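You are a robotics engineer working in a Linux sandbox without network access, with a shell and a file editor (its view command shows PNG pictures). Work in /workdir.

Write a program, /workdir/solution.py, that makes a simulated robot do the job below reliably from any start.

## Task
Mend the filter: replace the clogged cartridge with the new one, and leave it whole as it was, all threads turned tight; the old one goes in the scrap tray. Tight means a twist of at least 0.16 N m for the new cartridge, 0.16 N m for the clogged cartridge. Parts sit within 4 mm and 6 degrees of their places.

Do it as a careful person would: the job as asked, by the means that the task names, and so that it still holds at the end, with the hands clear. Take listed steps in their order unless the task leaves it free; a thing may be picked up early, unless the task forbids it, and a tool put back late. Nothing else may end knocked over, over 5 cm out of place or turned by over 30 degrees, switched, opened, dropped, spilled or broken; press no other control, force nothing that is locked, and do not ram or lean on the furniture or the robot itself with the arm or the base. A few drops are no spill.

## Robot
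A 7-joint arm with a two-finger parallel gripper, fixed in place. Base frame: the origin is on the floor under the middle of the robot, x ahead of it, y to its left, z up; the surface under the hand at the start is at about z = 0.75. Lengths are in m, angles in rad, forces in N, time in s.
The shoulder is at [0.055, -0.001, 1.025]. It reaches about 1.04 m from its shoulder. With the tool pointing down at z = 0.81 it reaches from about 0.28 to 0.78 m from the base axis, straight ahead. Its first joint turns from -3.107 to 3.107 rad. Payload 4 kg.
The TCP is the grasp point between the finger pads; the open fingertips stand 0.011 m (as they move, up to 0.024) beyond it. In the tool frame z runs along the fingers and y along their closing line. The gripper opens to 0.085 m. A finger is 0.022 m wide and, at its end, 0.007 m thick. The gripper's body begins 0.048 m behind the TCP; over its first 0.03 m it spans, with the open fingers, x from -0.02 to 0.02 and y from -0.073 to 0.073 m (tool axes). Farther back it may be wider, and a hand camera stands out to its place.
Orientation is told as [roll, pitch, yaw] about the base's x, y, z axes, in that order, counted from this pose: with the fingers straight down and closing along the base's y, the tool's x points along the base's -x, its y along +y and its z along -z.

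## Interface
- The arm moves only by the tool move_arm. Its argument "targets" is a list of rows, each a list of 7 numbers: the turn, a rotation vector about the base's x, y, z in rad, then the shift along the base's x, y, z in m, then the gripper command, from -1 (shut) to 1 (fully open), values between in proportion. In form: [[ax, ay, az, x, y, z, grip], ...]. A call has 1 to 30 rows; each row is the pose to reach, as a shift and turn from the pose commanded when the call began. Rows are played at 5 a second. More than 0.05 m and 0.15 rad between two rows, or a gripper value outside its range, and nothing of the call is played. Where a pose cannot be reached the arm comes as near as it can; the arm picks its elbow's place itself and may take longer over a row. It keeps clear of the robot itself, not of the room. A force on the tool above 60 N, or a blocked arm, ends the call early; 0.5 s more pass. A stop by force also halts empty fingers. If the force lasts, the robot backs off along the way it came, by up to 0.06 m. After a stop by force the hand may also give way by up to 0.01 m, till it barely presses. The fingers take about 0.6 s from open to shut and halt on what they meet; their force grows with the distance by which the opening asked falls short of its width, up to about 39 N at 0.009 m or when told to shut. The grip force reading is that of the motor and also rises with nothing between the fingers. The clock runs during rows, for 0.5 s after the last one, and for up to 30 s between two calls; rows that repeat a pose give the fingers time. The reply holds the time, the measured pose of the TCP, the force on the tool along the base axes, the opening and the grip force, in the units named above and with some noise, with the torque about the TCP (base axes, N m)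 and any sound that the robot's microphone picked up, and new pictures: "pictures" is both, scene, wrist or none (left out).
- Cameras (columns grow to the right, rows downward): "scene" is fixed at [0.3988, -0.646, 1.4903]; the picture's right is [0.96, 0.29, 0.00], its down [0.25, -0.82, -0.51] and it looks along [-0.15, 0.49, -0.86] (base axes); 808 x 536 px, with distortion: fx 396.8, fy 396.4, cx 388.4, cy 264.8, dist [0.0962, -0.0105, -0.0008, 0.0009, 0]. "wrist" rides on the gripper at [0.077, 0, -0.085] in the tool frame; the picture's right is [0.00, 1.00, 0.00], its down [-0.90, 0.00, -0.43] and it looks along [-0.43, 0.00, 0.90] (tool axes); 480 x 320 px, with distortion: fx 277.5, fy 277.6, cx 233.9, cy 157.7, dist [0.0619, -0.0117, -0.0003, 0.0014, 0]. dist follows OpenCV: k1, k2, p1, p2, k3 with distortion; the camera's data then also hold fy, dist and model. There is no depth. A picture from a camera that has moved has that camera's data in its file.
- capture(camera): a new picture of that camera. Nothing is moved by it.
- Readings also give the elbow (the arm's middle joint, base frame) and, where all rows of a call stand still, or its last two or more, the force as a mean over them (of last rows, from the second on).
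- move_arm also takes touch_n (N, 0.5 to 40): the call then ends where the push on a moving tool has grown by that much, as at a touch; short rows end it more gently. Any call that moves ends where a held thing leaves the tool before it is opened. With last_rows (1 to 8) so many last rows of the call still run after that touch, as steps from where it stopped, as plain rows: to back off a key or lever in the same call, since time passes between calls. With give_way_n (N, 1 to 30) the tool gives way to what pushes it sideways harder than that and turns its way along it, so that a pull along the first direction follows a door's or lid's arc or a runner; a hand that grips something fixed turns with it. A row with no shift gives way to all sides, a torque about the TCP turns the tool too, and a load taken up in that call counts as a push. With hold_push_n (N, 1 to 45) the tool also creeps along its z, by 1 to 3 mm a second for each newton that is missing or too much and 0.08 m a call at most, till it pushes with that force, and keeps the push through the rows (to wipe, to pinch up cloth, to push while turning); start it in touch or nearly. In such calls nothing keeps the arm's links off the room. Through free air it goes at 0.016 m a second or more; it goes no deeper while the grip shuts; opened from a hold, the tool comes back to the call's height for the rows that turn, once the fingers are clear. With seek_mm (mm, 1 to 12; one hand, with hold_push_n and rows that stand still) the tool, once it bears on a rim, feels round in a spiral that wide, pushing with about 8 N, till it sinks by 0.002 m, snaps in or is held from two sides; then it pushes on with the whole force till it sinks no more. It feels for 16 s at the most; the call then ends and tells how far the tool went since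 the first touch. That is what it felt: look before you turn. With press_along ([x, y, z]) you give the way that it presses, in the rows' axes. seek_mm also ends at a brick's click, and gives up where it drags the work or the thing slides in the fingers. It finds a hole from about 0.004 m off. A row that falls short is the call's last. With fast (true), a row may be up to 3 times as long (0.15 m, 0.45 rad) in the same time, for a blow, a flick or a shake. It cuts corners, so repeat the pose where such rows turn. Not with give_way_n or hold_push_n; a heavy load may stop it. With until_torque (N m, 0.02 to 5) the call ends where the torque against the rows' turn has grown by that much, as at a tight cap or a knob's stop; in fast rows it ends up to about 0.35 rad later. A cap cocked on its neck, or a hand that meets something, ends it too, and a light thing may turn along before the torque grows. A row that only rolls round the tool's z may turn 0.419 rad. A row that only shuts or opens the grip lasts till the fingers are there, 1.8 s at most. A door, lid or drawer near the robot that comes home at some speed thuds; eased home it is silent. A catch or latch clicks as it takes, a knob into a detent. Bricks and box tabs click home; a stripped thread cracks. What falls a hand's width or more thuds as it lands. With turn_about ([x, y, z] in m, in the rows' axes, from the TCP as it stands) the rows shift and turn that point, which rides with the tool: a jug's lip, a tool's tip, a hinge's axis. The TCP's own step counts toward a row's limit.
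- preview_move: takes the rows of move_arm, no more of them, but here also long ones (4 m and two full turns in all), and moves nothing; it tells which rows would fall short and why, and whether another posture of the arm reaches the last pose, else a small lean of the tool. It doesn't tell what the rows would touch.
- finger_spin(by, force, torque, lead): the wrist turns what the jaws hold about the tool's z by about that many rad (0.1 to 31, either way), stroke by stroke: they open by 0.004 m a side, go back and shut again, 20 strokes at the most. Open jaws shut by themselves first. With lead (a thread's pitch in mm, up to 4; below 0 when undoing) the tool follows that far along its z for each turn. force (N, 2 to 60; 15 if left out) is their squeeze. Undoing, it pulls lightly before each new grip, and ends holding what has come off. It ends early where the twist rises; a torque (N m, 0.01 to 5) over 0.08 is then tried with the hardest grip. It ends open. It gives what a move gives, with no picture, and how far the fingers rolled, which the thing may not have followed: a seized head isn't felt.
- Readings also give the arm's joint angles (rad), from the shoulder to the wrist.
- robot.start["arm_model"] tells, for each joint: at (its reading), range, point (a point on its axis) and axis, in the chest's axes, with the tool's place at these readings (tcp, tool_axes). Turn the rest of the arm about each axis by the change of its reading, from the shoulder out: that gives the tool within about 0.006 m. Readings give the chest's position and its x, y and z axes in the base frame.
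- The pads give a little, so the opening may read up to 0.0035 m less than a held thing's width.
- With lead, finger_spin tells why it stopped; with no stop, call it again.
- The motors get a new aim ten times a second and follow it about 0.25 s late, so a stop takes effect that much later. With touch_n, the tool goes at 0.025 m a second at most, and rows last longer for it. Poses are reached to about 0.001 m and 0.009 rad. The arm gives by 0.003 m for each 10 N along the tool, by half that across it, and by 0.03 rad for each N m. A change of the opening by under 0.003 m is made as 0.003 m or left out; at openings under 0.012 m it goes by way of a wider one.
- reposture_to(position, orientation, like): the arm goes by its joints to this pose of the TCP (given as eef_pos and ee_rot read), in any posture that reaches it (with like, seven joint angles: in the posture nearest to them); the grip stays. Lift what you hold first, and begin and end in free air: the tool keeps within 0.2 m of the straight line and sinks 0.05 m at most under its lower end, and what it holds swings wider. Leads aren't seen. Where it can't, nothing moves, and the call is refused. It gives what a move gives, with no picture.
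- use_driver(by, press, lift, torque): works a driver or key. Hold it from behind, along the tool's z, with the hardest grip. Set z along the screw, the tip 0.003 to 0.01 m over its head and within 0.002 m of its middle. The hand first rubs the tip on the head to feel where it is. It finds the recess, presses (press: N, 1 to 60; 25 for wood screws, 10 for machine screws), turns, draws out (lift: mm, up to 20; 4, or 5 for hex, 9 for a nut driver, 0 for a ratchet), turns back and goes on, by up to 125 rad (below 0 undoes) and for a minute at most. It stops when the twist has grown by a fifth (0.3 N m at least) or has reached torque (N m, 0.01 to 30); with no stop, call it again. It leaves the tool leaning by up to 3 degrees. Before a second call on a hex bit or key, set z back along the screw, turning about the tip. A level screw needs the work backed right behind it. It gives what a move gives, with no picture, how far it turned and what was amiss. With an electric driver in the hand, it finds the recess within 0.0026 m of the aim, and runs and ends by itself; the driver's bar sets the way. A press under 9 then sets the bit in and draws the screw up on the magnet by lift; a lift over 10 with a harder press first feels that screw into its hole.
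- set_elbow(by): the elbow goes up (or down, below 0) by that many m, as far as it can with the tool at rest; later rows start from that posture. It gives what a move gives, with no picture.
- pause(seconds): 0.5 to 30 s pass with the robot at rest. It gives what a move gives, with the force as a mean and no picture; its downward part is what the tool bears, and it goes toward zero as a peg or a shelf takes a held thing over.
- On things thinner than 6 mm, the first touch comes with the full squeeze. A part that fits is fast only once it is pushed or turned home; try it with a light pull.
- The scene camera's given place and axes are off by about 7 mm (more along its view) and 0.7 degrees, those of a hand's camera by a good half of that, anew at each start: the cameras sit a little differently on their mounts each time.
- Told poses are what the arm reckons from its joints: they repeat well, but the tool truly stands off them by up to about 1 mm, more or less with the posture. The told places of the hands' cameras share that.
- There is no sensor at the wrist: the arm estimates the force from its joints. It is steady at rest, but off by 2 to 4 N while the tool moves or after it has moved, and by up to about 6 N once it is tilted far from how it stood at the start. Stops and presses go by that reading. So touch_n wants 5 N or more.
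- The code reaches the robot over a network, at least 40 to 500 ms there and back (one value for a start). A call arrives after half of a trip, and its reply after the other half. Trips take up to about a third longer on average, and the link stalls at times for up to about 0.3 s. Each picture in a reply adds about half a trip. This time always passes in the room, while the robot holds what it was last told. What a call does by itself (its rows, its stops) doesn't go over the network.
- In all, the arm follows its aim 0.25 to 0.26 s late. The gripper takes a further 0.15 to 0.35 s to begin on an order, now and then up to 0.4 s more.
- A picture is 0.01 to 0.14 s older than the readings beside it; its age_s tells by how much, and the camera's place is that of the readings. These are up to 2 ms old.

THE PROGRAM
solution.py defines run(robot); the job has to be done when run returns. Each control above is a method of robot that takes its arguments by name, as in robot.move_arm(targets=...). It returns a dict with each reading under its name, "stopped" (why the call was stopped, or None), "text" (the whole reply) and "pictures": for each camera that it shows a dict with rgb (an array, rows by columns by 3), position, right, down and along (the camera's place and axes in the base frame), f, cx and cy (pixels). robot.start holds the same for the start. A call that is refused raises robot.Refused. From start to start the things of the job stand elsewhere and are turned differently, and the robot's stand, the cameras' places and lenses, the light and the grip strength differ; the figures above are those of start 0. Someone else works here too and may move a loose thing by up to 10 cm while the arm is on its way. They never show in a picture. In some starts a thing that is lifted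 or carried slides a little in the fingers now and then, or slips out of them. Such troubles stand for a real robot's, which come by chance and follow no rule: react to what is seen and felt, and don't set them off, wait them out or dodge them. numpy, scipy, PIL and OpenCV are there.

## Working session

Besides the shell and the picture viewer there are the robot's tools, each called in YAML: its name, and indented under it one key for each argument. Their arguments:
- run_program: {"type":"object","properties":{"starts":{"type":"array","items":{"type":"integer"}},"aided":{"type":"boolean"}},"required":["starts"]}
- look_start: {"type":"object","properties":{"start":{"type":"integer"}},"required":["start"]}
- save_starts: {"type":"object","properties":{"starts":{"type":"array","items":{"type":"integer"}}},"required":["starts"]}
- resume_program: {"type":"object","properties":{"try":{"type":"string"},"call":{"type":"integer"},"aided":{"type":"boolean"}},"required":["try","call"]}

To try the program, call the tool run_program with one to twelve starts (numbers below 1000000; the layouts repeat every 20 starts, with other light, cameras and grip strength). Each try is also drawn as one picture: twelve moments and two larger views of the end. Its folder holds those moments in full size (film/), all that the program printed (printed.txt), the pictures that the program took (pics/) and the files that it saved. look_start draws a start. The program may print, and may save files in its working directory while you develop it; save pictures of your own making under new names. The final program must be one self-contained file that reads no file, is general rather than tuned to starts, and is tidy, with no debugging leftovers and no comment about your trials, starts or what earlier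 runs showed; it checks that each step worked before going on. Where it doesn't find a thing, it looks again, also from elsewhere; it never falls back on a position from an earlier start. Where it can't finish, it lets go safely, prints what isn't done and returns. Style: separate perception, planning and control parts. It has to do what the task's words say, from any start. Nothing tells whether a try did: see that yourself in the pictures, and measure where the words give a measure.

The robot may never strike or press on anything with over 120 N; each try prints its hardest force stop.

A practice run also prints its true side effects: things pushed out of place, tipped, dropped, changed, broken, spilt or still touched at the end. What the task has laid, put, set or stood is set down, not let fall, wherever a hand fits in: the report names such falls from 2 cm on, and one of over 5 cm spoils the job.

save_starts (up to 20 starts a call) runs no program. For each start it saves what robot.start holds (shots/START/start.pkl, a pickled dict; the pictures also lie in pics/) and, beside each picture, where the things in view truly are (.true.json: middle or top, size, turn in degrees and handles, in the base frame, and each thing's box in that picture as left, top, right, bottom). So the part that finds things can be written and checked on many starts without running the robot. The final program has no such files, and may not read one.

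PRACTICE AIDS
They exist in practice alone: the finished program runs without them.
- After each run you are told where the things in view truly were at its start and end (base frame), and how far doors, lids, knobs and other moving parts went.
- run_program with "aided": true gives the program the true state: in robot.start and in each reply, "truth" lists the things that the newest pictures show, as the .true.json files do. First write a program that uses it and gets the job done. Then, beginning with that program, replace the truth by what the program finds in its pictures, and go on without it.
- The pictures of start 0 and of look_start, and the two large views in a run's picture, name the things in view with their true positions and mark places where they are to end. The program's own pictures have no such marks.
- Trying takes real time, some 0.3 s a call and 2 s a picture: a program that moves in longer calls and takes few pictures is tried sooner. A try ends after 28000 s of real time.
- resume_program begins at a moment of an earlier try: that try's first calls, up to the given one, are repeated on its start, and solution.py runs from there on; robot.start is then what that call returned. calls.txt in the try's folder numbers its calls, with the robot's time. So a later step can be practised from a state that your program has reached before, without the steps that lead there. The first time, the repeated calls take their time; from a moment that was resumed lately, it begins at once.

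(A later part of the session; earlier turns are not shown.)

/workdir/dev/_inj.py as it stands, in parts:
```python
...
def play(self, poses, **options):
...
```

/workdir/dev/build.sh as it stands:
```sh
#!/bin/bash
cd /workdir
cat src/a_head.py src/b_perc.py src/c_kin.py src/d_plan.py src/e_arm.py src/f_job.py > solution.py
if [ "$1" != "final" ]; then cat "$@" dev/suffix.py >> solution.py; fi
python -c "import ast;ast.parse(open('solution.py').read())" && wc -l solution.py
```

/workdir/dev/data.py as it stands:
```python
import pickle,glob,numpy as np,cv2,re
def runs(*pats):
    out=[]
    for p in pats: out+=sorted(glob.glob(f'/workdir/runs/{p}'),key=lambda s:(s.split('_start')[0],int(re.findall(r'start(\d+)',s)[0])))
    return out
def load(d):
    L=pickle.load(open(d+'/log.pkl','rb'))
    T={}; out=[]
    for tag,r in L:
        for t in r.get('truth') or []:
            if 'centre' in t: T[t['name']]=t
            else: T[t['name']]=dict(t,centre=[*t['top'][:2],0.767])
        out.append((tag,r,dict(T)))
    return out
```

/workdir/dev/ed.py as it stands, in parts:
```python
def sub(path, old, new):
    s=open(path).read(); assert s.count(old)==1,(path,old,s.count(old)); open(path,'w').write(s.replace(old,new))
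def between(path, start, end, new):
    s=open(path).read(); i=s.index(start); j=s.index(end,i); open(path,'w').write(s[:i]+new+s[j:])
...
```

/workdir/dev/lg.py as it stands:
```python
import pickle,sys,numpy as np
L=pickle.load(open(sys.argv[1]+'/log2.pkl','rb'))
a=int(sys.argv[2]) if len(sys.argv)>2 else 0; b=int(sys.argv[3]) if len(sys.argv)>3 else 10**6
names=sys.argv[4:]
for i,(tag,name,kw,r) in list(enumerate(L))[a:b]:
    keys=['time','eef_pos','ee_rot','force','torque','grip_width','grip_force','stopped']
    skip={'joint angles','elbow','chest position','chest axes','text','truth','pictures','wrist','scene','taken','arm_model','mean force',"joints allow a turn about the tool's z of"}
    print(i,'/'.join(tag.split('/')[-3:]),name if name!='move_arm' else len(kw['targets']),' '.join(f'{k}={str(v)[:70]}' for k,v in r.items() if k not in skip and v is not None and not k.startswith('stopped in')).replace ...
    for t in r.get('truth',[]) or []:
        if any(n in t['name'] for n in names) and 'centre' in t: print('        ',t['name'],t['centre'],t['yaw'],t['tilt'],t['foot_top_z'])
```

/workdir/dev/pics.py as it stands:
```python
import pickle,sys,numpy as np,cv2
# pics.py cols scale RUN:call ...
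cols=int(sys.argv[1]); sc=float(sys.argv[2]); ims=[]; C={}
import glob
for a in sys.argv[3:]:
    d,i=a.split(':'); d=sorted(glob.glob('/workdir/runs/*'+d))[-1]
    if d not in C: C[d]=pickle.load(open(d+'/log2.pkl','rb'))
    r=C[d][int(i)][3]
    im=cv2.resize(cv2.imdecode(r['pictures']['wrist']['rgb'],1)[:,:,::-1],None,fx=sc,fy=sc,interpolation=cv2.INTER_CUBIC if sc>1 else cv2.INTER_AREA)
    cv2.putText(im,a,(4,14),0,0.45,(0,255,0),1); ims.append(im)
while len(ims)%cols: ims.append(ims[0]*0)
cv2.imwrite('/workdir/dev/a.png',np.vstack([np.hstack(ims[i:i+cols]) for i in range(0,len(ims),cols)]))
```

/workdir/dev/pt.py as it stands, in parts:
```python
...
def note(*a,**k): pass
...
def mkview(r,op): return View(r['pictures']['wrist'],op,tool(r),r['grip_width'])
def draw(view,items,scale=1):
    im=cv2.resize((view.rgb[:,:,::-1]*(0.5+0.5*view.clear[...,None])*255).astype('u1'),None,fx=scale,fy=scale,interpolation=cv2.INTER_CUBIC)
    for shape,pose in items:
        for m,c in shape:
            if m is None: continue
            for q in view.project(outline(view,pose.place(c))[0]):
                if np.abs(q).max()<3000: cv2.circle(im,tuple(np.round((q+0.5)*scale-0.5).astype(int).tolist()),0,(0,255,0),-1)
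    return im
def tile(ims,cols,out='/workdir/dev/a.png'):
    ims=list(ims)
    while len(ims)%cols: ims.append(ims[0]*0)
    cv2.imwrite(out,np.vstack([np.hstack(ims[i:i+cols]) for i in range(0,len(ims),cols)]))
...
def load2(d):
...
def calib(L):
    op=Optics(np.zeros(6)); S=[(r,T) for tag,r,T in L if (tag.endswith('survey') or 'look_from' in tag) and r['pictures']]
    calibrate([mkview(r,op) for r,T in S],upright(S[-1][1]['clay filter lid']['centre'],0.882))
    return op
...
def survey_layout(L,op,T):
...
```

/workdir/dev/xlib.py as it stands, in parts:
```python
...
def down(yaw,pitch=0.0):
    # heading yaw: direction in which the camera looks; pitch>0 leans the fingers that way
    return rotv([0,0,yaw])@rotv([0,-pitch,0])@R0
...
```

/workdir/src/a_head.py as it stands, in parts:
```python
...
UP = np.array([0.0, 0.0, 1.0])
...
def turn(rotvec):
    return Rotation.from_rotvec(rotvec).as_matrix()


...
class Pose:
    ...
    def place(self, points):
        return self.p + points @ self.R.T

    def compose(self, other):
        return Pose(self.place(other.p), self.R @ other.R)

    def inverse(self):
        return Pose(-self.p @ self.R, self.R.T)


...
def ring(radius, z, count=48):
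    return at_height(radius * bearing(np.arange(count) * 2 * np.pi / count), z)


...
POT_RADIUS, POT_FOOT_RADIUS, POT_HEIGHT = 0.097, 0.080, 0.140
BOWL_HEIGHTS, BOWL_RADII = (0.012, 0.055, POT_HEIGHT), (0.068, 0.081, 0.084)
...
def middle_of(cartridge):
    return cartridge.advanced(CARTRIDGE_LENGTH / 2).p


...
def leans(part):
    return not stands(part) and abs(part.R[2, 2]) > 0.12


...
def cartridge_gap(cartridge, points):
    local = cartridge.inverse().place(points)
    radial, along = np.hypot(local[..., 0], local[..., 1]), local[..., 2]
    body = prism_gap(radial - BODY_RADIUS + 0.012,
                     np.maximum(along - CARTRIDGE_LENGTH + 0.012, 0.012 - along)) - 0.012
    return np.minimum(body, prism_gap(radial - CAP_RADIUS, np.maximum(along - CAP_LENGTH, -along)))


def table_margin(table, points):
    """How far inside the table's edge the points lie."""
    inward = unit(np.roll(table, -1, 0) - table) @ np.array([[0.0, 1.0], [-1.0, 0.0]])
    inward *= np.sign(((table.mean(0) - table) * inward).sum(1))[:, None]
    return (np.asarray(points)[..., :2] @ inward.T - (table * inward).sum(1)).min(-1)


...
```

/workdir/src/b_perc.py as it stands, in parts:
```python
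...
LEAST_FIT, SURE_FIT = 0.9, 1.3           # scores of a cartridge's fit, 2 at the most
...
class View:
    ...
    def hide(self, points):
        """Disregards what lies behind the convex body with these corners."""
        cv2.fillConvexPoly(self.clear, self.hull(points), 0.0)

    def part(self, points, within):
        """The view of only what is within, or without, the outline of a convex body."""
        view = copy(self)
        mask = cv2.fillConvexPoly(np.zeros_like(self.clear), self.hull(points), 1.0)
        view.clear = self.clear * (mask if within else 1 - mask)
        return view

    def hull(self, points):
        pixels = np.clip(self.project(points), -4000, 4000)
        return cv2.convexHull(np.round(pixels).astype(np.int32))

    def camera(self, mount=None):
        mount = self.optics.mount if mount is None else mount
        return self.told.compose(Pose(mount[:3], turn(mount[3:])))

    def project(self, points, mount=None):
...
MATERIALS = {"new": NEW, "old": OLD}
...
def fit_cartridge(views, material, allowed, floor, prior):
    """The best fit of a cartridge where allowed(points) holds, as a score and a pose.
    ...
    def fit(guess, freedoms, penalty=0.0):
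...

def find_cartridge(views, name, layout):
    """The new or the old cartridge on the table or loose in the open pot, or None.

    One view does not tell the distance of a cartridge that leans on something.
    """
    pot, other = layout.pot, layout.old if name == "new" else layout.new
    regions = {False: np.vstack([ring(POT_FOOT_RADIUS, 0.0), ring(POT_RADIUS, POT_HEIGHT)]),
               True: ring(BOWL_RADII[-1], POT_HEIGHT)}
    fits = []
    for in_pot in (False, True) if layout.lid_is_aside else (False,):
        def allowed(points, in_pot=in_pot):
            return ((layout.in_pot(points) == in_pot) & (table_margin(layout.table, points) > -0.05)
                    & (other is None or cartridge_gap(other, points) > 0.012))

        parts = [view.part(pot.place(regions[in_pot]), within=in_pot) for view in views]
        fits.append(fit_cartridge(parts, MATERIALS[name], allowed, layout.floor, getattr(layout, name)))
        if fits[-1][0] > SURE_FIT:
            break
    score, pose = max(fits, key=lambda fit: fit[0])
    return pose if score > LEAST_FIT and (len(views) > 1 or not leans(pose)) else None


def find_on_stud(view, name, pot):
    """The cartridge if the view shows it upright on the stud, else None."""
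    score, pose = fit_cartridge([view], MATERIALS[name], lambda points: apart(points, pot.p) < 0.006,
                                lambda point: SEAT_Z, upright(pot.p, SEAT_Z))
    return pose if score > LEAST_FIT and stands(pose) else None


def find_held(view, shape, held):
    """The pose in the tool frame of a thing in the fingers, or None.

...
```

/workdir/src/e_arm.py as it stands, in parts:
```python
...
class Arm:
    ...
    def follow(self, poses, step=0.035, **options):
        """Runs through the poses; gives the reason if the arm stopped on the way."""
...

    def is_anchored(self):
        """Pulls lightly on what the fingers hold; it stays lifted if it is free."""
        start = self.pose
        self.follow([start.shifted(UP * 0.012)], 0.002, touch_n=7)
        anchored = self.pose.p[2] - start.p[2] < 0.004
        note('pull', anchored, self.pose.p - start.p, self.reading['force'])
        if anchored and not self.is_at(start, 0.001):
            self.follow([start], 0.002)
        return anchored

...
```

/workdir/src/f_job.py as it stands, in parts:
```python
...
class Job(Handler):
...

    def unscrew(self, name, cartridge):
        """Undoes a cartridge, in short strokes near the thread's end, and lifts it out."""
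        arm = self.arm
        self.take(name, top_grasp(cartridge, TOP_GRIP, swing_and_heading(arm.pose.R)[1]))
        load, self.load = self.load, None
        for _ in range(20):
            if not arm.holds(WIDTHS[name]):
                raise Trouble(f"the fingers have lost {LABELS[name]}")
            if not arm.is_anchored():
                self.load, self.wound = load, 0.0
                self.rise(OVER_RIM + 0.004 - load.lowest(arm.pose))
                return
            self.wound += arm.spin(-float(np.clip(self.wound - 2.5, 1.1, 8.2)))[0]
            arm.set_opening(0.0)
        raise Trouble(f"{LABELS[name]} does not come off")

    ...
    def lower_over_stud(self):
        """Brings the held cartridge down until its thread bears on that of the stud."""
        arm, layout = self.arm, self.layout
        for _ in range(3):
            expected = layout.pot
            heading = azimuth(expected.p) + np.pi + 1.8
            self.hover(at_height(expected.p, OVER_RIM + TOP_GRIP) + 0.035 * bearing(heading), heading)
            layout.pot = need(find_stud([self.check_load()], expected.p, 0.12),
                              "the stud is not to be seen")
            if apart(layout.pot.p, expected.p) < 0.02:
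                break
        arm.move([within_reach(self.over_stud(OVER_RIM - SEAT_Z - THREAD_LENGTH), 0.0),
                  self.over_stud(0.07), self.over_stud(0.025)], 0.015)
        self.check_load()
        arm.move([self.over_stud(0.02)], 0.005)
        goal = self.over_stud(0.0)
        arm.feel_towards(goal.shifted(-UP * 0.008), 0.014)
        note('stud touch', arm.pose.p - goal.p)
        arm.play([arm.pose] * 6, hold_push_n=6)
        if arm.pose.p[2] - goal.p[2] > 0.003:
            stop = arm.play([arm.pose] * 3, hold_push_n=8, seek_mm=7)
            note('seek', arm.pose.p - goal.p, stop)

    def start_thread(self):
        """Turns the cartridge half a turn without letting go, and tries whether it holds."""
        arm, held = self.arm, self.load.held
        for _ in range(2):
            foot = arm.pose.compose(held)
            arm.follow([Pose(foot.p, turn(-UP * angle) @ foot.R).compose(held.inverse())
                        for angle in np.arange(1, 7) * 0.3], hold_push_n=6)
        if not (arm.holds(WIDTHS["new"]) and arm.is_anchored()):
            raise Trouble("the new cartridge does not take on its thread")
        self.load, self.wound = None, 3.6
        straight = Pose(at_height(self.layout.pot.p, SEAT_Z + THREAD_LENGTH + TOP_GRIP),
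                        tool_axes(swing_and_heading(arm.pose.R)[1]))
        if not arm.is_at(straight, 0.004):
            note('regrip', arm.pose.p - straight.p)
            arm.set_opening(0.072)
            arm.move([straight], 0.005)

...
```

```bash
cd /workdir; cat runs/041_start234/notes.txt | head -50; cat dev/pt.py; python dev/pics.py 2 1 041_start234:20 041_start234:31
```

```text
3 round 0.98 lid_err[1.7,-1.7]
11 round 0.719 lid_err[3.2,1.5]
16 calib 0.976 [-3.1,-0.1,-6.0,-3.9,1.0,1.1] lid_err[0.6,1.1]
16 leaflet 1
16 tray 0.971 tray_err[-2.1,1.6]
16 cartridge 1.51 4 cart_err[0.8,1.7,0.0] tilt 92/92
16 grasp 3.58 134 0.064
20 cartridge 0 3 cart_err[0.8,1.7,0.0] tilt 92/92
28 tray 0.968
28 cartridge 1.51 4 cart_err[0.6,1.3,0.0] tilt 92/92
28 grasp 3.56 134 0.064
31 cartridge 0 3 cart_err[0.6,1.3,0.0] tilt 92/92
39 tray 0.963
39 cartridge 1.52 4 cart_err[0.5,1.5,0.0] tilt 92/92
39 grasp 3.57 134 0.064
42 cartridge 0 3 cart_err[0.5,1.5,0.0] tilt 92/92
50 tray 0.968
50 cartridge 1.49 4 cart_err[0.9,1.5,0.0] tilt 92/92
50 grasp 3.58 134 0.064
53 cartridge 0 3 cart_err[0.9,1.5,0.0] tilt 92/92
61 tray 0.963
61 cartridge 1.5 4 cart_err[0.6,1.4,0.0] tilt 92/92
61 grasp 3.57 134 0.064
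64 cartridge 0 3 cart_err[0.6,1.4,0.0] tilt 92/92
64 TROUBLE the new cartridge is never where it was seen
76 tray 0.97
76 cartridge 1.5 4 cart_err[0.7,1.6,0.0] tilt 92/92
76 grasp 3.56 134 0.064
79 cartridge 0 3 cart_err[0.7,1.6,0.0] tilt 92/92
87 tray 0.963
87 cartridge 1.54 4 cart_err[0.7,1.5,0.0] tilt 92/92
87 grasp 3.56 134 0.064
90 cartridge 0 3 cart_err[0.7,1.5,0.0] tilt 92/92
98 tray 0.963
98 cartridge 1.49 4 cart_err[0.4,1.6,0.0] tilt 92/92
98 grasp 3.56 134 0.064
101 cartridge 0 3 cart_err[0.4,1.6,0.0] tilt 92/92
109 tray 0.963
109 cartridge 1.53 4 cart_err[1.0,1.4,0.0] tilt 92/92
109 grasp 3.58 134 0.064
112 cartridge 0 3 cart_err[1.0,1.4,0.0] tilt 92/92
120 tray 0.959
120 cartridge 1.51 4 cart_err[0.6,1.4,0.0] tilt 92/92
120 grasp 3.56 134 0.064
123 cartridge 0 3 cart_err[0.6,1.4,0.0] tilt 92/92
123 TROUBLE the new cartridge is never where it was seen
135 tray 0.966
135 cartridge 1.52 4 cart_err[0.9,1.4,0.0] tilt 92/92
135 grasp 3.57 134 0.064
138 cartridge 0 3 cart_err[0.9,1.4,0.0] tilt 92/92
import sys,time; sys.path.insert(0,'/workdir/dev')
from data import *
def note(*a,**k): pass
exec(open('/workdir/src/a_head.py').read()+open('/workdir/src/b_perc.py').read()+open('/workdir/src/c_kin.py').read()+open('/workdir/src/d_plan.py').read())
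def tool(r): return Pose(np.array(r['eef_pos']),Rotation.from_euler('xyz',r['ee_rot']).as_matrix()@TOOL_DOWN)
def mkview(r,op): return View(r['pictures']['wrist'],op,tool(r),r['grip_width'])
def draw(view,items,scale=1):
    im=cv2.resize((view.rgb[:,:,::-1]*(0.5+0.5*view.clear[...,None])*255).astype('u1'),None,fx=scale,fy=scale,interpolation=cv2.INTER_CUBIC)
    for shape,pose in items:
        for m,c in shape:
            if m is None: continue
            for q in view.project(outline(view,pose.place(c))[0]):
                if np.abs(q).max()<3000: cv2.circle(im,tuple(np.round((q+0.5)*scale-0.5).astype(int).tolist()),0,(0,255,0),-1)
    return im
def tile(ims,cols,out='/workdir/dev/a.png'):
    ims=list(ims)
    while len(ims)%cols: ims.append(ims[0]*0)
    cv2.imwrite(out,np.vstack([np.hstack(ims[i:i+cols]) for i in range(0,len(ims),cols)]))
np.set_printoptions(precision=1,suppress=True,linewidth=200)
def load2(d):
    L=pickle.load(open(d+'/log2.pkl','rb')); T={}; out=[]; last=None
    for tag,name,kw,r in L:
        for t in r.get('truth') or []:
            if 'centre' in t: T[t['name']]=t
        if 'eef_pos' in r: last=r
        r=dict(r)
        for k in ('eef_pos','ee_rot','grip_width'): r[k]=last[k]
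        r['pictures']={c:dict(p,rgb=cv2.imdecode(p['rgb'],1)) for c,p in r['pictures'].items()}
        out.append((tag,r,dict(T)))
    return out
def calib(L):
    op=Optics(np.zeros(6)); S=[(r,T) for tag,r,T in L if (tag.endswith('survey') or 'look_from' in tag) and r['pictures']]
    calibrate([mkview(r,op) for r,T in S],upright(S[-1][1]['clay filter lid']['centre'],0.882))
    return op
def crop(view,items,centre,scale=4,w=480,h=480):
    im=draw(view,items,scale); q=(view.project(np.asarray(centre,float))*scale).astype(int)
    im=cv2.copyMakeBorder(im,1000,1000,1000,1000,0); return im[q[1]+1000-h//2:q[1]+1000+h//2,q[0]+1000-w//2:q[0]+1000+w//2]
def survey_layout(L,op,T):
    S=[(r,t) for tag,r,t in L if (tag.endswith('survey') or 'look_from' in tag) and r['pictures']]
    V=[mkview(r,op) for r,_ in S[:4]]
    pot=upright(T['clay filter pot']['centre']); lid0=upright(pot.p,LID_ON_Z); leaf=find_leaflet(V,pot)
    things=[np.vstack([lid0.place(LID_SHAPE[0][1]), pot.place(ring(0.08, 0.0))])]+([leaf.place(LEAFLET_SHAPE[0][1])] if leaf else [])
    t=T['clay filter lid']; lid=upright(t['centre'],t['foot_top_z'][0]) if t['tilt']<3 else None
    t=T['scrap tray']
    return Layout(find_table(V,pot,things),pot,lid,upright(t['centre'],yaw=np.radians(t['yaw'])),leaf)
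```

View /workdir/dev/a.png

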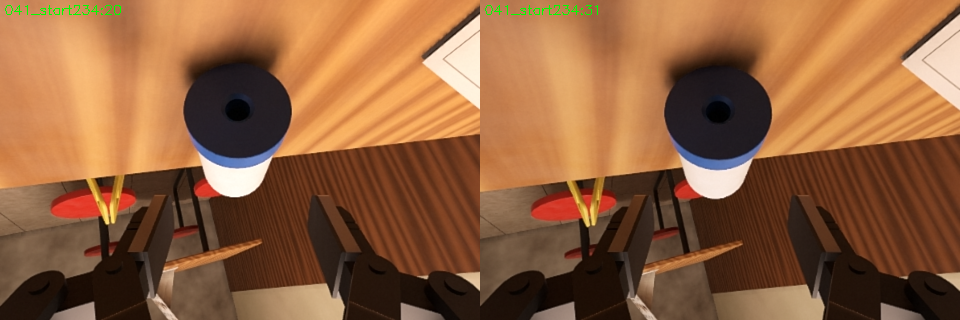

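```bash
cd /workdir; cat > dev/t34.py <<'E'
exec(open('/workdir/dev/pt.py').read())
L=load2('runs/041_start234'); op=calib(L[:17])
tag,r,T=L[20]
lay=survey_layout(L[:17],op,T)
v=mkview(r,op)
pot=lay.pot
pts=pot.place(np.vstack([ring(POT_FOOT_RADIUS, 0.0), ring(POT_RADIUS, POT_HEIGHT)]))
cam=v.camera(); z=((pts-cam.p)@cam.R)[:,2]
print(cam.p*1e3, pot.p*1e3, z.min(), z.max())
p=v.part(pts,within=False)
print(v.clear.mean(), p.clear.mean())
tile([draw(v,[]),draw(p,[])],2)
E
python dev/t34.py
```

```text
[714.  360.5 849.3] [546. 413. 750.] -0.26933884711649714 -0.054398944507664755
0.73903644 0.0
```

View /workdir/dev/a.png

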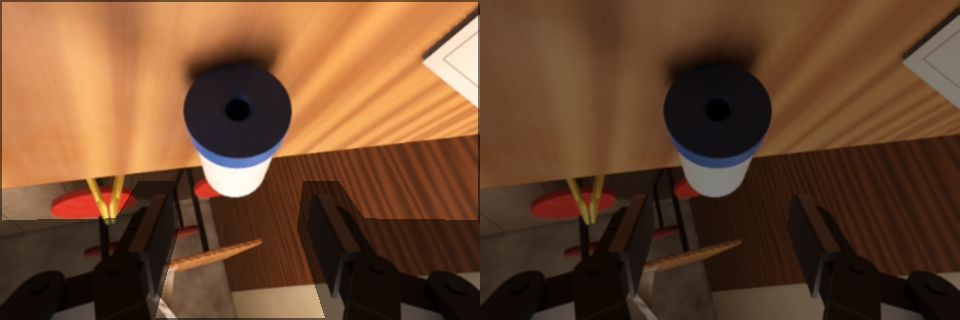

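```bash
cd /workdir; cat dev/ed.py; cat runs/041_start242/notes.txt | sed -n 1,70p; python dev/lg.py runs/041_start242 58 92 | cut -c1-260
```

```text
def sub(path, old, new):
    s=open(path).read(); assert s.count(old)==1,(path,old,s.count(old)); open(path,'w').write(s.replace(old,new))
def between(path, start, end, new):
    s=open(path).read(); i=s.index(start); j=s.index(end,i); open(path,'w').write(s[:i]+new+s[j:])
A,B,C,D,E,F=['/workdir/src/'+x for x in ('a_head.py','b_perc.py','c_kin.py','d_plan.py','e_arm.py','f_job.py')]
3 round 0.75 lid_err[0.4,-1.4]
11 round 0.572 lid_err[-0.6,0.2]
16 calib 0.975 [1.6,0.7,6.1,2.5,-5.2,0.1] lid_err[-0.1,0.5]
16 leaflet 0.83
16 tray 0.995 tray_err[-0.2,2.1]
16 cartridge 1.53 4 cart_err[3.2,-1.3,0.0] tilt 92/92
16 grasp 0.376 59.5 0.072
19 cartridge 1.62 5 cart_err[1.9,0.1,0.0] tilt 92/92
21 take 0.00103
24 held 1.05 1.03 0.99 0.94 [-0.3,0.8,-0.5] cart_err[0.7,0.3,-0.7] tilt 92/92
27 held 0.939 0.919 0.859 0.835 [2.8,1.9,0.4] cart_err[0.4,0.4,0.6] tilt 0/0
29 down 0.000184
31 grasp 0 0 0.085
34 covered [1000.0,1000.0,1000.0,1000.0,1000.0,1000.0,1000.0,1000.0]
34 covered [1000.0,1000.0,1000.0,1000.0,1000.0,1000.0,1000.0,1000.0]
34 covered [1000.0,1000.0,1000.0,1000.0,1000.0,1000.0,1000.0,1000.0]
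34 lid 0.985 1.07 1.11 lid_err[-0.2,0.9]
36 take 0.000379
39 held 1.12 1.1 1.05 1 [0.9,0.2,-0.4] lid_err[0.6,0.7]
41 held 1.12 1.1 1.04 0.991 [-0.1,-0.1,-2.4] lid_err[0.3,0.4]
43 down 0.000205
48 round 0.818 pot_err[-0.3,0.6]
48 cartridge 1.37 3 old_err[0.2,0.3,-0.5] tilt 0/0
50 take 0.000859
52 pull True [0.0,0.0,0.0] [-1.4, -1.0, 0.0]
53 spin -8.2 None [598.5,-196.0,859.4]
55 pull True [0.0,0.0,0.0] [-0.9, -0.8, 0.8]
56 spin -8.15 None [598.2,-196.3,862.4]
58 pull True [0.0,0.0,0.0] [-0.1, -0.7, -0.2]
59 spin -1.1 None [599.7,-196.9,863.3]
61 pull True [0.0,0.0,0.0] [-3.1, -0.5, 0.8]
62 spin -1.1 None [598.3,-196.5,864.0]
64 pull True [0.0,0.0,0.0] [-0.3, -1.1, -0.1]
65 spin -1.1 None [598.1,-196.2,864.8]
67 pull False [-0.4,0.2,11.2] [-0.4, -1.4, -2.6]
68 TROUBLE a part has slipped out of the fingers
75 round 0.823 pot_err[0.4,0.3]
75 cartridge 1.43 3 old_err[-1.1,0.1,-5.5] tilt 0/0
77 take 0.000824
79 pull True [0.0,0.0,0.0] [0.0, -1.1, 0.7]
80 spin -1.1 None [598.9,-195.7,857.8]
82 pull True [0.0,0.0,0.0] [-1.4, -0.1, 1.1]
83 spin -1.1 None [598.6,-195.3,858.2]
85 pull False [0.0,-0.5,12.5] [-0.3, -0.7, -2.5]
89 held 1.08 1.04 0.982 0.973 [0.2,1.4,2.7] old_err[0.3,0.9,-1.3] tilt 0/1
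89 tray 0.979 tray_err[1.2,1.8]
91 held 1.05 1.06 1.02 0.959 [0.4,0.3,0.1] old_err[0.1,1.2,-1.2] tilt 0/1
93 down -0.00138
97 cartridge 1.74 5 old_err[1.1,0.5,0.5] tilt 0/0
100 round 0.823 pot_err[-0.1,0.8]
100 cartridge 0 5 cart_err[112.3,122.4,21.5] tilt 0/0
100 grasp 0.105 0 0.085
103 cartridge 1.65 5 cart_err[0.8,-0.6,0.5] tilt 0/0
105 take 0.00051
110 held 0.779 0.976 0.917 0.867 [0.6,0.7,-4.8] cart_err[0.1,0.7,-1.1] tilt 0/0
110 stud 0.989 1 0.988 pot_err[-0.2,0.1]
112 held 0.934 0.914 0.864 0.805 [-0.4,0.2,0.2] cart_err[0.4,0.7,-0.3] tilt 0/0
114 stud touch [0.1,0.5,-0.3]
118 pull True [0.0,0.0,0.0] [-1.8, -1.5, -2.1]
119 spin 14.1 None [599.2,-196.1,862.8]
120 spin 0.733 the twist at the wrist rose to the torque asked for [598.9,-196.2,862.6]
121 spin 0 the twist at the wrist rose to the torque asked for [598.8,-196.3,862.8]
121 wound 18.5
127 round 0.84 pot_err[-0.2,0.5]
127 cartridge 1.43 3 cart_err[0.3,-0.2,-0.5] tilt 0/0
129 round 0.829 pot_err[0.1,0.7]
129 grasp 0 0 0.085
132 lid 0.979 1.05 1.09 lid_err[0.2,0.6]
134 take 0.00017
139 held 1.12 1.1 1.05 1 [0.1,0.8,0.6] lid_err[0.7,0.1]
58 remove_old/unscrew/is_anchored 9 stopped=stopped in row 4: the f on the tool changed by as much as was aske time=228.6 p=[0.5983,-0.1963,0.8625] r=[-0.012,0.009,-2.864] f=[-0.1,-0.7,-0.2] t=[0.04,0.2,-0.15] gwidth=0.0488 gf=32.7
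59 remove_old/unscrew/spin finger_spin time=235.5 p=[0.5997,-0.1969,0.8633] r=[0.002,0.016,-1.765] f=[-2.1,-0.9,0.8] t=[0.07,-0.26,-0.09] gwidth=0.0733 gf=0.1 fingers rolled=-1.1 strokes=2
60 remove_old/unscrew/set_opening 3 time=237.4 p=[0.5984,-0.1966,0.8637] r=[-0.002,0.016,-1.764] f=[-5.0,0.2,3.1] t=[0.21,-0.26,-0.03] gwidth=0.0488 gf=33.1
61 remove_old/unscrew/is_anchored 9 stopped=stopped in row 5: the f on the tool changed by as much as was aske time=239.0 p=[0.5984,-0.1966,0.8637] r=[-0.002,0.016,-1.764] f=[-3.1,-0.5,0.8] t=[0.22,-0.17,-0.04] gwidth=0.0488 gf=33.2
62 remove_old/unscrew/spin finger_spin time=246.0 p=[0.5983,-0.1965,0.864] r=[0.014,0.007,-0.663] f=[0.1,-1.2,0.0] t=[0.19,0.03,-0.02] gwidth=0.0733 gf=0.0 fingers rolled=-1.1 strokes=2
63 remove_old/unscrew/set_opening 3 time=247.7 p=[0.5983,-0.1967,0.8642] r=[0.014,0.007,-0.663] f=[0.1,-1.2,-0.1] t=[0.13,0.09,-0.04] gwidth=0.0488 gf=32.9
64 remove_old/unscrew/is_anchored 9 stopped=stopped in row 4: the f on the tool changed by as much as was aske time=249.1 p=[0.5983,-0.1967,0.8642] r=[0.012,0.007,-0.663] f=[-0.3,-1.1,-0.1] t=[0.16,0.09,-0.04] gwidth=0.0488 gf=32.3
65 remove_old/unscrew/spin finger_spin time=263.1 p=[0.5981,-0.1962,0.8648] r=[0.009,0.009,-0.63] f=[-1.5,-1.1,0.5] t=[0.18,-0.18,-0.09] gwidth=0.0724 gf=0.1 fingers rolled=-1.1 strokes=2
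66 remove_old/unscrew/set_opening 3 time=265.3 p=[0.5979,-0.1965,0.8649] r=[0.01,0.009,-0.63] f=[-1.3,-1.2,0.3] t=[0.25,-0.23,-0.01] gwidth=0.0491 gf=32.9
67 remove_old/unscrew/is_anchored 9 time=267.7 p=[0.5975,-0.1963,0.8761] r=[0.01,0.009,-0.63] f=[-0.4,-1.4,-2.6] t=[0.25,0.03,-0.27] gwidth=0.0491 gf=32.5
68 unscrew/rise/move 11 stopped=stopped in row 6: the held thing left the tool; the commanded pose is  time=269.4 p=[0.5971,-0.1964,0.9536] r=[0.01,0.007,-0.63] f=[-1.4,-0.4,0.2] t=[0.22,-0.16,-0.24] gwidth=0.0383 gf=0.1
69 recover/withdraw/set_opening 3 time=271.6 p=[0.5972,-0.196,0.9538] r=[0.01,0.009,-0.63] f=[-2.0,-0.4,0.1] t=[0.15,-0.33,-0.17] gwidth=0.0661 gf=0.1
70 attempt/recover/withdraw 6 time=273.5 p=[0.5974,-0.1968,1.0035] r=[0.01,0.009,-0.63] f=[-1.4,-1.2,-0.7] t=[0.15,-0.25,-0.14] gwidth=0.0661 gf=0.0
71 recover/withdraw/set_opening 3 time=275.2 p=[0.5973,-0.1969,1.0034] r=[0.01,0.009,-0.63] f=[-1.3,-1.4,-0.8] t=[0.18,-0.23,-0.15] gwidth=0.0851 gf=0.0
72 attempt/remove_old/set_opening 3 time=276.5 p=[0.5973,-0.1968,1.0034] r=[0.01,0.009,-0.63] f=[-1.2,-1.4,-0.8] t=[0.18,-0.21,-0.16] gwidth=0.0851 gf=0.1
73 hover/travel/move 25 time=282.1 p=[0.5983,-0.1954,1.0054] r=[0.004,0.0,2.915] f=[-0.8,-0.9,0.5] t=[0.09,-0.09,-0.1] gwidth=0.0851 gf=0.1
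74 hover/travel/move 3 time=283.4 p=[0.5995,-0.1954,1.0047] r=[0.0,-0.004,2.801] f=[-1.0,-0.9,0.8] t=[0.15,0.01,-0.11] gwidth=0.0851 gf=0.1
75 on_stud/look_into_pot/look capture 
76 unscrew/take/move 10 time=286.5 p=[0.596,-0.1962,0.897] r=[0.0,-0.004,2.801] f=[-0.8,-0.7,0.9] t=[0.04,-0.03,0.23] gwidth=0.0851 gf=0.0
77 unscrew/take/feel_towards 13 time=289.8 p=[0.5976,-0.1954,0.857] r=[-0.001,0.007,2.801] f=[-0.3,-1.9,0.2] t=[0.05,0.08,0.05] gwidth=0.0851 gf=0.0
78 unscrew/take/set_opening 3 time=291.6 p=[0.5973,-0.196,0.8577] r=[0.0,0.007,2.801] f=[-0.2,-1.6,0.3] t=[0.07,0.12,0.05] gwidth=0.0488 gf=32.5
79 remove_old/unscrew/is_anchored 9 stopped=stopped in row 4: the f on the tool changed by as much as was aske time=293.1 p=[0.5973,-0.196,0.8577] r=[0.0,0.007,2.801] f=[0.0,-1.1,0.7] t=[0.05,0.05,0.09] gwidth=0.0488 gf=32.2
80 remove_old/unscrew/spin finger_spin time=307.9 p=[0.5989,-0.1957,0.8578] r=[0.0,0.005,-2.396] f=[-1.3,-0.9,0.8] t=[0.17,-0.14,-0.02] gwidth=0.0733 gf=0.0 fingers rolled=-1.1 strokes=2
81 remove_old/unscrew/set_opening 3 time=310.1 p=[0.5989,-0.1957,0.858] r=[0.0,0.005,-2.396] f=[-1.2,-0.9,0.9] t=[0.14,-0.09,-0.04] gwidth=0.0488 gf=31.8
82 remove_old/unscrew/is_anchored 9 stopped=stopped in row 4: the f on the tool changed by as much as was aske time=311.6 p=[0.5989,-0.1957,0.858] r=[0.0,0.005,-2.396] f=[-1.4,-0.1,1.1] t=[-0.03,-0.06,0.03] gwidth=0.0488 gf=32.4
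83 remove_old/unscrew/spin finger_spin time=318.8 p=[0.5986,-0.1953,0.8582] r=[0.007,0.0,-1.293] f=[-0.4,-1.4,0.0] t=[0.17,0.05,-0.08] gwidth=0.0733 gf=0.2 fingers rolled=-1.1 strokes=2
84 remove_old/unscrew/set_opening 3 time=320.5 p=[0.5986,-0.1953,0.8582] r=[0.009,0.0,-1.293] f=[-0.3,-1.2,0.0] t=[0.16,0.01,-0.13] gwidth=0.0488 gf=32.5
85 remove_old/unscrew/is_anchored 9 time=323.0 p=[0.5986,-0.1958,0.8707] r=[0.009,0.0,-1.293] f=[-0.3,-0.7,-2.5] t=[-0.01,0.01,-0.24] gwidth=0.0488 gf=32.8
86 unscrew/rise/move 11 time=325.8 p=[0.5988,-0.1954,1.0019] r=[0.007,0.0,-1.293] f=[0.6,-0.4,-2.5] t=[0.07,0.11,0.01] gwidth=0.0488 gf=32.8
87 hover/travel/move 30 time=332.5 p=[0.4496,-0.4844,0.9547] r=[0.0,-0.004,2.255] f=[-0.9,-0.2,-0.6] t=[-0.04,-0.06,0.13] gwidth=0.0488 gf=32.8
88 hover/travel/move 4 time=334.0 p=[0.45,-0.4833,0.9305] r=[0.002,0.005,2.255] f=[-1.0,-0.3,-1.1] t=[0.0,-0.19,-0.02] gwidth=0.0488 gf=32.9
89 put_in_tray/check_load/look capture 
90 set_down/travel/move 8 time=336.7 p=[0.4506,-0.4856,0.8675] r=[0.0,-0.004,2.255] f=[-0.6,0.6,-0.5] t=[-0.18,0.03,0.08] gwidth=0.0488 gf=32.3
91 set_down/check_load/look capture 
```

```bash
cd /workdir; cat > /tmp/e.py <<'E'
exec(open('/workdir/dev/ed.py').read())
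sub(B,'''        """Disregards what lies behind the convex body with these corners."""
        cv2.fillConvexPoly(self.clear, self.hull(points), 0.0)

    def part(self, points, within):
        """The view of only what is within, or without, the outline of a convex body."""
        view = copy(self)
        mask = cv2.fillConvexPoly(np.zeros_like(self.clear), self.hull(points), 1.0)
        view.clear = self.clear * (mask if within else 1 - mask)
        return view

    def hull(self, points):
        pixels = np.clip(self.project(points), -4000, 4000)
        return cv2.convexHull(np.round(pixels).astype(np.int32))
''','''        """Disregards what lies behind the convex body with these corners."""
        cv2.fillConvexPoly(self.clear, self.hull(points), 0.0)

    def part(self, points, within):
        """The view of only what is within, or without, the outline of a convex body."""
        view = copy(self)
        mask = cv2.fillConvexPoly(np.zeros_like(self.clear), self.hull(points), 1.0)
        view.clear = self.clear * (mask if within else 1 - mask)
        return view

    def hull(self, points):
        """The outline in the picture of those points that lie before the camera."""
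        ahead = points[self.camera().inverse().place(points)[:, 2] > 0.005]
        pixels = np.clip(self.project(ahead), -4000, 4000) if len(ahead) else np.full((1, 2), -4000)
        return cv2.convexHull(np.round(pixels).astype(np.int32))
''')
between(B,'def find_cartridge(views, name, layout):','def find_on_stud','''def find_cartridge(views, name, layout):
    """The new or the old cartridge on the table or loose in the open pot, or None.

    One view does not tell the distance of a cartridge that leans on something.
    """
    pot, prior, other = layout.pot, getattr(layout, name), layout.old if name == "new" else layout.new

    def through_mouth(view):
        return view.part(pot.place(ring(BOWL_RADII[-1], POT_HEIGHT)), within=True)

    def past_pot(view):
        if prior and (middle_of(prior) - view.camera().p)[:2] @ (pot.p - middle_of(prior))[:2] > 0:
            return view
        body = np.vstack([ring(POT_FOOT_RADIUS, 0.0), ring(POT_RADIUS, POT_HEIGHT)])
        return view.part(pot.place(body), within=False)

    fits = []
    for in_pot in (False, True) if layout.lid_is_aside else (False,):
        def allowed(points, in_pot=in_pot):
            return ((layout.in_pot(points) == in_pot) & (table_margin(layout.table, points) > -0.05)
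                    & (other is None or cartridge_gap(other, points) > 0.012))

        parts = [through_mouth(view) if in_pot else past_pot(view) for view in views]
        fits.append(fit_cartridge(parts, MATERIALS[name], allowed, layout.floor, prior))
        if fits[-1][0] > SURE_FIT:
            break
    score, pose = max(fits, key=lambda fit: fit[0])
    return pose if score > LEAST_FIT and (len(views) > 1 or not leans(pose)) else None


''')
# pressed turns
sub(E,'''    def is_anchored(self):''','''    def turn_pressing(self, held, by, push):
        """Turns the held part about the vertical through its foot while pressing it down."""
        foot = self.pose.compose(held)
        self.follow([Pose(foot.p, turn(UP * angle) @ foot.R).compose(held.inverse())
                     for angle in np.linspace(0.0, by, 7)[1:]], hold_push_n=push)

    def press(self, push):
        self.play([self.pose] * 6, hold_push_n=push)

    def is_anchored(self):''')
sub(F,'''        for _ in range(2):
            foot = arm.pose.compose(held)
            arm.follow([Pose(foot.p, turn(-UP * angle) @ foot.R).compose(held.inverse())
                        for angle in np.arange(1, 7) * 0.3], hold_push_n=6)
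''','''        for _ in range(2):
            arm.turn_pressing(held, -1.8, 6)
''')
sub(F,"        arm.play([arm.pose] * 6, hold_push_n=6)\n","        arm.press(6)\n")
sub(F,'''        load, self.load = self.load, None
        for _ in range(20):
''','''        load, self.load = self.load, None
        if self.wound == 0.0 and arm.is_anchored():
            self.loosen(load.held)
        for _ in range(20):
''')
sub(F,'''    def unscrew(self, name, cartridge):''','''    def loosen(self, held):
        """Turns a cartridge that has wedged on the stud, pressing so that the pot stays put."""
        self.arm.press(20)
        self.arm.turn_pressing(held, 1.5, 20)
        self.arm.press(1)
        note('loosen', self.arm.pose.p, self.arm.reading['force'])

    def unscrew(self, name, cartridge):''')
E
python /tmp/e.py && python dev/t34.py; cat dev/mkresume.py; python dev/mkresume.py runs/041_start242 72 remove_old && dev/build.sh dev/_res.py
```

```text
[714.  360.5 849.3] [546. 413. 750.] -0.26933884711649714 -0.054398944507664755
0.73903644 0.73903644
# mkresume.py RUNDIR CALL FIRSTSTEP : dev suffix that restores the survey's state from a log
import sys,base64
exec(open('/workdir/dev/pt.py').read())
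L=load2(sys.argv[1]); call=int(sys.argv[2]); op=calib(L)
S=[(r,T) for tag,r,T in L if (tag.endswith('survey') or 'look_from' in tag) and r['pictures']]
V=[mkview(r,op) for r,_ in S[:4]]; T=L[call][2]
pot=upright(T['clay filter pot']['centre']); lid0=upright(pot.p,LID_ON_Z)
leaf=find_leaflet(V,pot)
things=[np.vstack([lid0.place(LID_SHAPE[0][1]), pot.place(ring(0.08, 0.0))])]+([leaf.place(LEAFLET_SHAPE[0][1])] if leaf else [])
t=T['clay filter lid']; lid=upright(t['centre'],t['foot_top_z'][0]) if t['tilt']<3 else None
t=T['new cartridge']; new=upright(t['centre']) if t['tilt']<3 and apart(t['centre'],pot.p)>0.1 else None
tray=find_tray(V,grid(T['scrap tray']['centre'],0.05,0.012))
P=lambda p: p and (p.p,p.R)
st=dict(mount=op.mount,hue=op.clay_hue,table=find_table(V,pot,things),poses=dict(pot=P(pot),lid=P(lid),tray=P(tray),leaflet=P(leaf),new=P(new)))
open('/workdir/dev/_res.py','w').write('''

import pickle, base64
def run(robot):
    st = pickle.loads(base64.b64decode(%r))
    robot.start = dict(robot.start, pictures={'scene': None})
    job, errors = Job(robot), (Trouble, robot.Refused)
    job.arm.set_opening(MAX_OPENING)
    job.optics = Optics(st['mount'], st['hue'])
    job.layout = Layout(st['table'], **{k: v and Pose(*v) for k, v in st['poses'].items()})
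    job.lid_heading = azimuth(job.layout.pot.p) + np.pi
    job.recover()
    for step in %r:
        t = attempt(job, getattr(job, step), errors)
        if t: print('Not done', step, t); return
    print('Done.')
''' % (base64.b64encode(pickle.dumps(st)).decode(), sys.argv[3].split(',')))
2075 solution.py
```

```bash
cd /workdir; sed -i 's/^    job.recover()$/    job.wound = 0.0/' dev/_res.py && dev/build.sh dev/_res.py
```

```text
2075 solution.py
```

resume_program:
  try: "041_start242"
  call: 72
  aided: true

```text
start 242: the program ran to its end; ended at 328 s after 24 calls; force stops 0; side effects: none; picture: runs/042_start242/film.png
truly, at the start (base frame, m): clay filter pot middle [0.599, -0.196, 0.82], turned -140.0 degrees; clay filter lid middle [0.599, -0.196, 0.908], turned -140.0 degrees; new cartridge middle [0.629, -0.487, 0.776], turned 174.0 degrees; scrap tray top [0.45, -0.486, 0.754], turned -83.0 degrees; scrap tray middle [0.45, -0.486, 0.767], turned -83.0 degrees
truly, at the end (base frame, m): clay filter pot middle [0.598, -0.196, 0.82], turned -140.0 degrees; clay filter lid middle [0.459, -0.016, 0.776], turned -139.0 degrees; new cartridge middle [0.478, -0.316, 0.803], turned -172.0 degrees; clogged cartridge middle [0.451, -0.486, 0.807], turned -130.0 degrees; scrap tray middle [0.45, -0.486, 0.767], turned -83.0 degrees
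Done.
```

```bash
cd /workdir; cat runs/042_start242/notes.txt; python dev/lg.py runs/042_start242 0 16 | cut -c1-260
```

```text
5 round 0.834 pot_err[0.3,0.5]
5 cartridge 1.4 3 old_err[-1.0,0.3,-5.5] tilt 0/0
7 take 0.000962
9 pull True [0.0,0.1,0.0] [-0.2, -1.4, 0.8]
12 loosen [597.9,-197.0,857.8] [0.2, -2.0, 0.5]
13 pull False [0.3,1.1,11.6] [-0.4, -0.3, -2.1]
16 held 1.08 1.06 1.01 0.96 [0.7,0.7,2.4] old_err[0.1,1.1,-2.5] tilt 0/1
16 tray 0.979 tray_err[1.4,1.9]
18 held 1.08 1.06 1.01 0.96 [-0.2,-0.2,-0.1] old_err[0.4,0.9,-2.4] tilt 0/1
20 down -0.00233
24 cartridge 1.79 5 old_err[-0.2,-0.3,0.5] tilt 0/0
0 start start time=276.5 p=[0.5974,-0.197,1.0035] r=[0.01,0.009,-0.63] f=[-1.2,-1.4,-0.8] t=[0.18,-0.21,-0.16] gwidth=0.0851 gf=0.1
1 set_opening 3 time=277.7 p=[0.5974,-0.197,1.0035] r=[0.01,0.009,-0.63] f=[-1.3,-1.5,-0.7] t=[0.21,-0.21,-0.15] gwidth=0.0851 gf=0.1
2 attempt/remove_old/set_opening 3 time=279.0 p=[0.5974,-0.1971,1.0035] r=[0.01,0.009,-0.63] f=[-1.3,-1.3,-0.6] t=[0.17,-0.23,-0.14] gwidth=0.0851 gf=0.1
3 hover/travel/move 25 time=284.7 p=[0.5979,-0.1959,1.005] r=[0.003,0.0,2.92] f=[-0.9,-0.3,0.0] t=[-0.06,0.01,-0.03] gwidth=0.0851 gf=0.1
4 hover/travel/move 3 time=286.0 p=[0.5984,-0.1959,1.0054] r=[0.0,-0.003,2.791] f=[-0.3,-0.4,-0.1] t=[-0.03,0.07,-0.05] gwidth=0.0851 gf=0.0
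5 on_stud/look_into_pot/look capture 
6 unscrew/take/move 10 time=289.1 p=[0.5964,-0.196,0.8966] r=[0.0,-0.003,2.791] f=[0.1,-0.3,-0.2] t=[-0.04,0.04,0.12] gwidth=0.0851 gf=0.0
7 unscrew/take/feel_towards 12 time=292.1 p=[0.5973,-0.1957,0.8579] r=[-0.007,0.002,2.793] f=[-0.2,-1.3,0.9] t=[0.13,0.0,-0.06] gwidth=0.0851 gf=0.0
8 unscrew/take/set_opening 3 time=294.0 p=[0.5972,-0.1962,0.858] r=[-0.005,0.003,2.791] f=[-0.3,-1.3,3.3] t=[0.15,0.1,-0.09] gwidth=0.0488 gf=32.6
9 remove_old/unscrew/is_anchored 9 stopped=stopped in row 4: the f on the tool changed by as much as was aske time=295.6 p=[0.5972,-0.1961,0.858] r=[-0.005,0.003,2.791] f=[-0.2,-1.4,0.8] t=[0.22,0.06,-0.02] gwidth=0.0488 gf=32.5
10 unscrew/loosen/press 6 time=297.4 p=[0.5977,-0.1963,0.858] r=[-0.005,0.009,2.791] f=[-6.2,-0.2,20.2] t=[0.33,0.21,-0.06] gwidth=0.0488 gf=32.1
11 unscrew/loosen/turn_pressing 14 time=300.9 p=[0.5984,-0.1975,0.8579] r=[-0.002,0.007,-1.998] f=[-6.8,-0.3,20.0] t=[0.32,0.44,-0.08] gwidth=0.0488 gf=33.0
12 unscrew/loosen/press 6 time=302.8 p=[0.5979,-0.197,0.8578] r=[0.0,0.005,-1.995] f=[0.2,-2.0,0.5] t=[-0.01,0.07,-0.04] gwidth=0.0488 gf=32.3
13 remove_old/unscrew/is_anchored 9 time=305.2 p=[0.5982,-0.1959,0.8694] r=[-0.002,0.007,-1.995] f=[-0.4,-0.3,-2.1] t=[0.13,0.05,-0.32] gwidth=0.0488 gf=32.6
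14 unscrew/rise/move 11 time=308.1 p=[0.5979,-0.1963,1.0027] r=[-0.002,0.007,-1.995] f=[-0.4,-1.7,-2.1] t=[0.29,-0.05,-0.16] gwidth=0.0488 gf=32.7
15 hover/travel/move 25 time=313.8 p=[0.4503,-0.4837,0.9296] r=[-0.003,-0.003,2.26] f=[-0.9,0.0,0.0] t=[-0.07,-0.04,0.05] gwidth=0.0488 gf=32.6
```

```bash
cd /workdir; dev/build.sh /dev/null
```

```text
2059 solution.py
```

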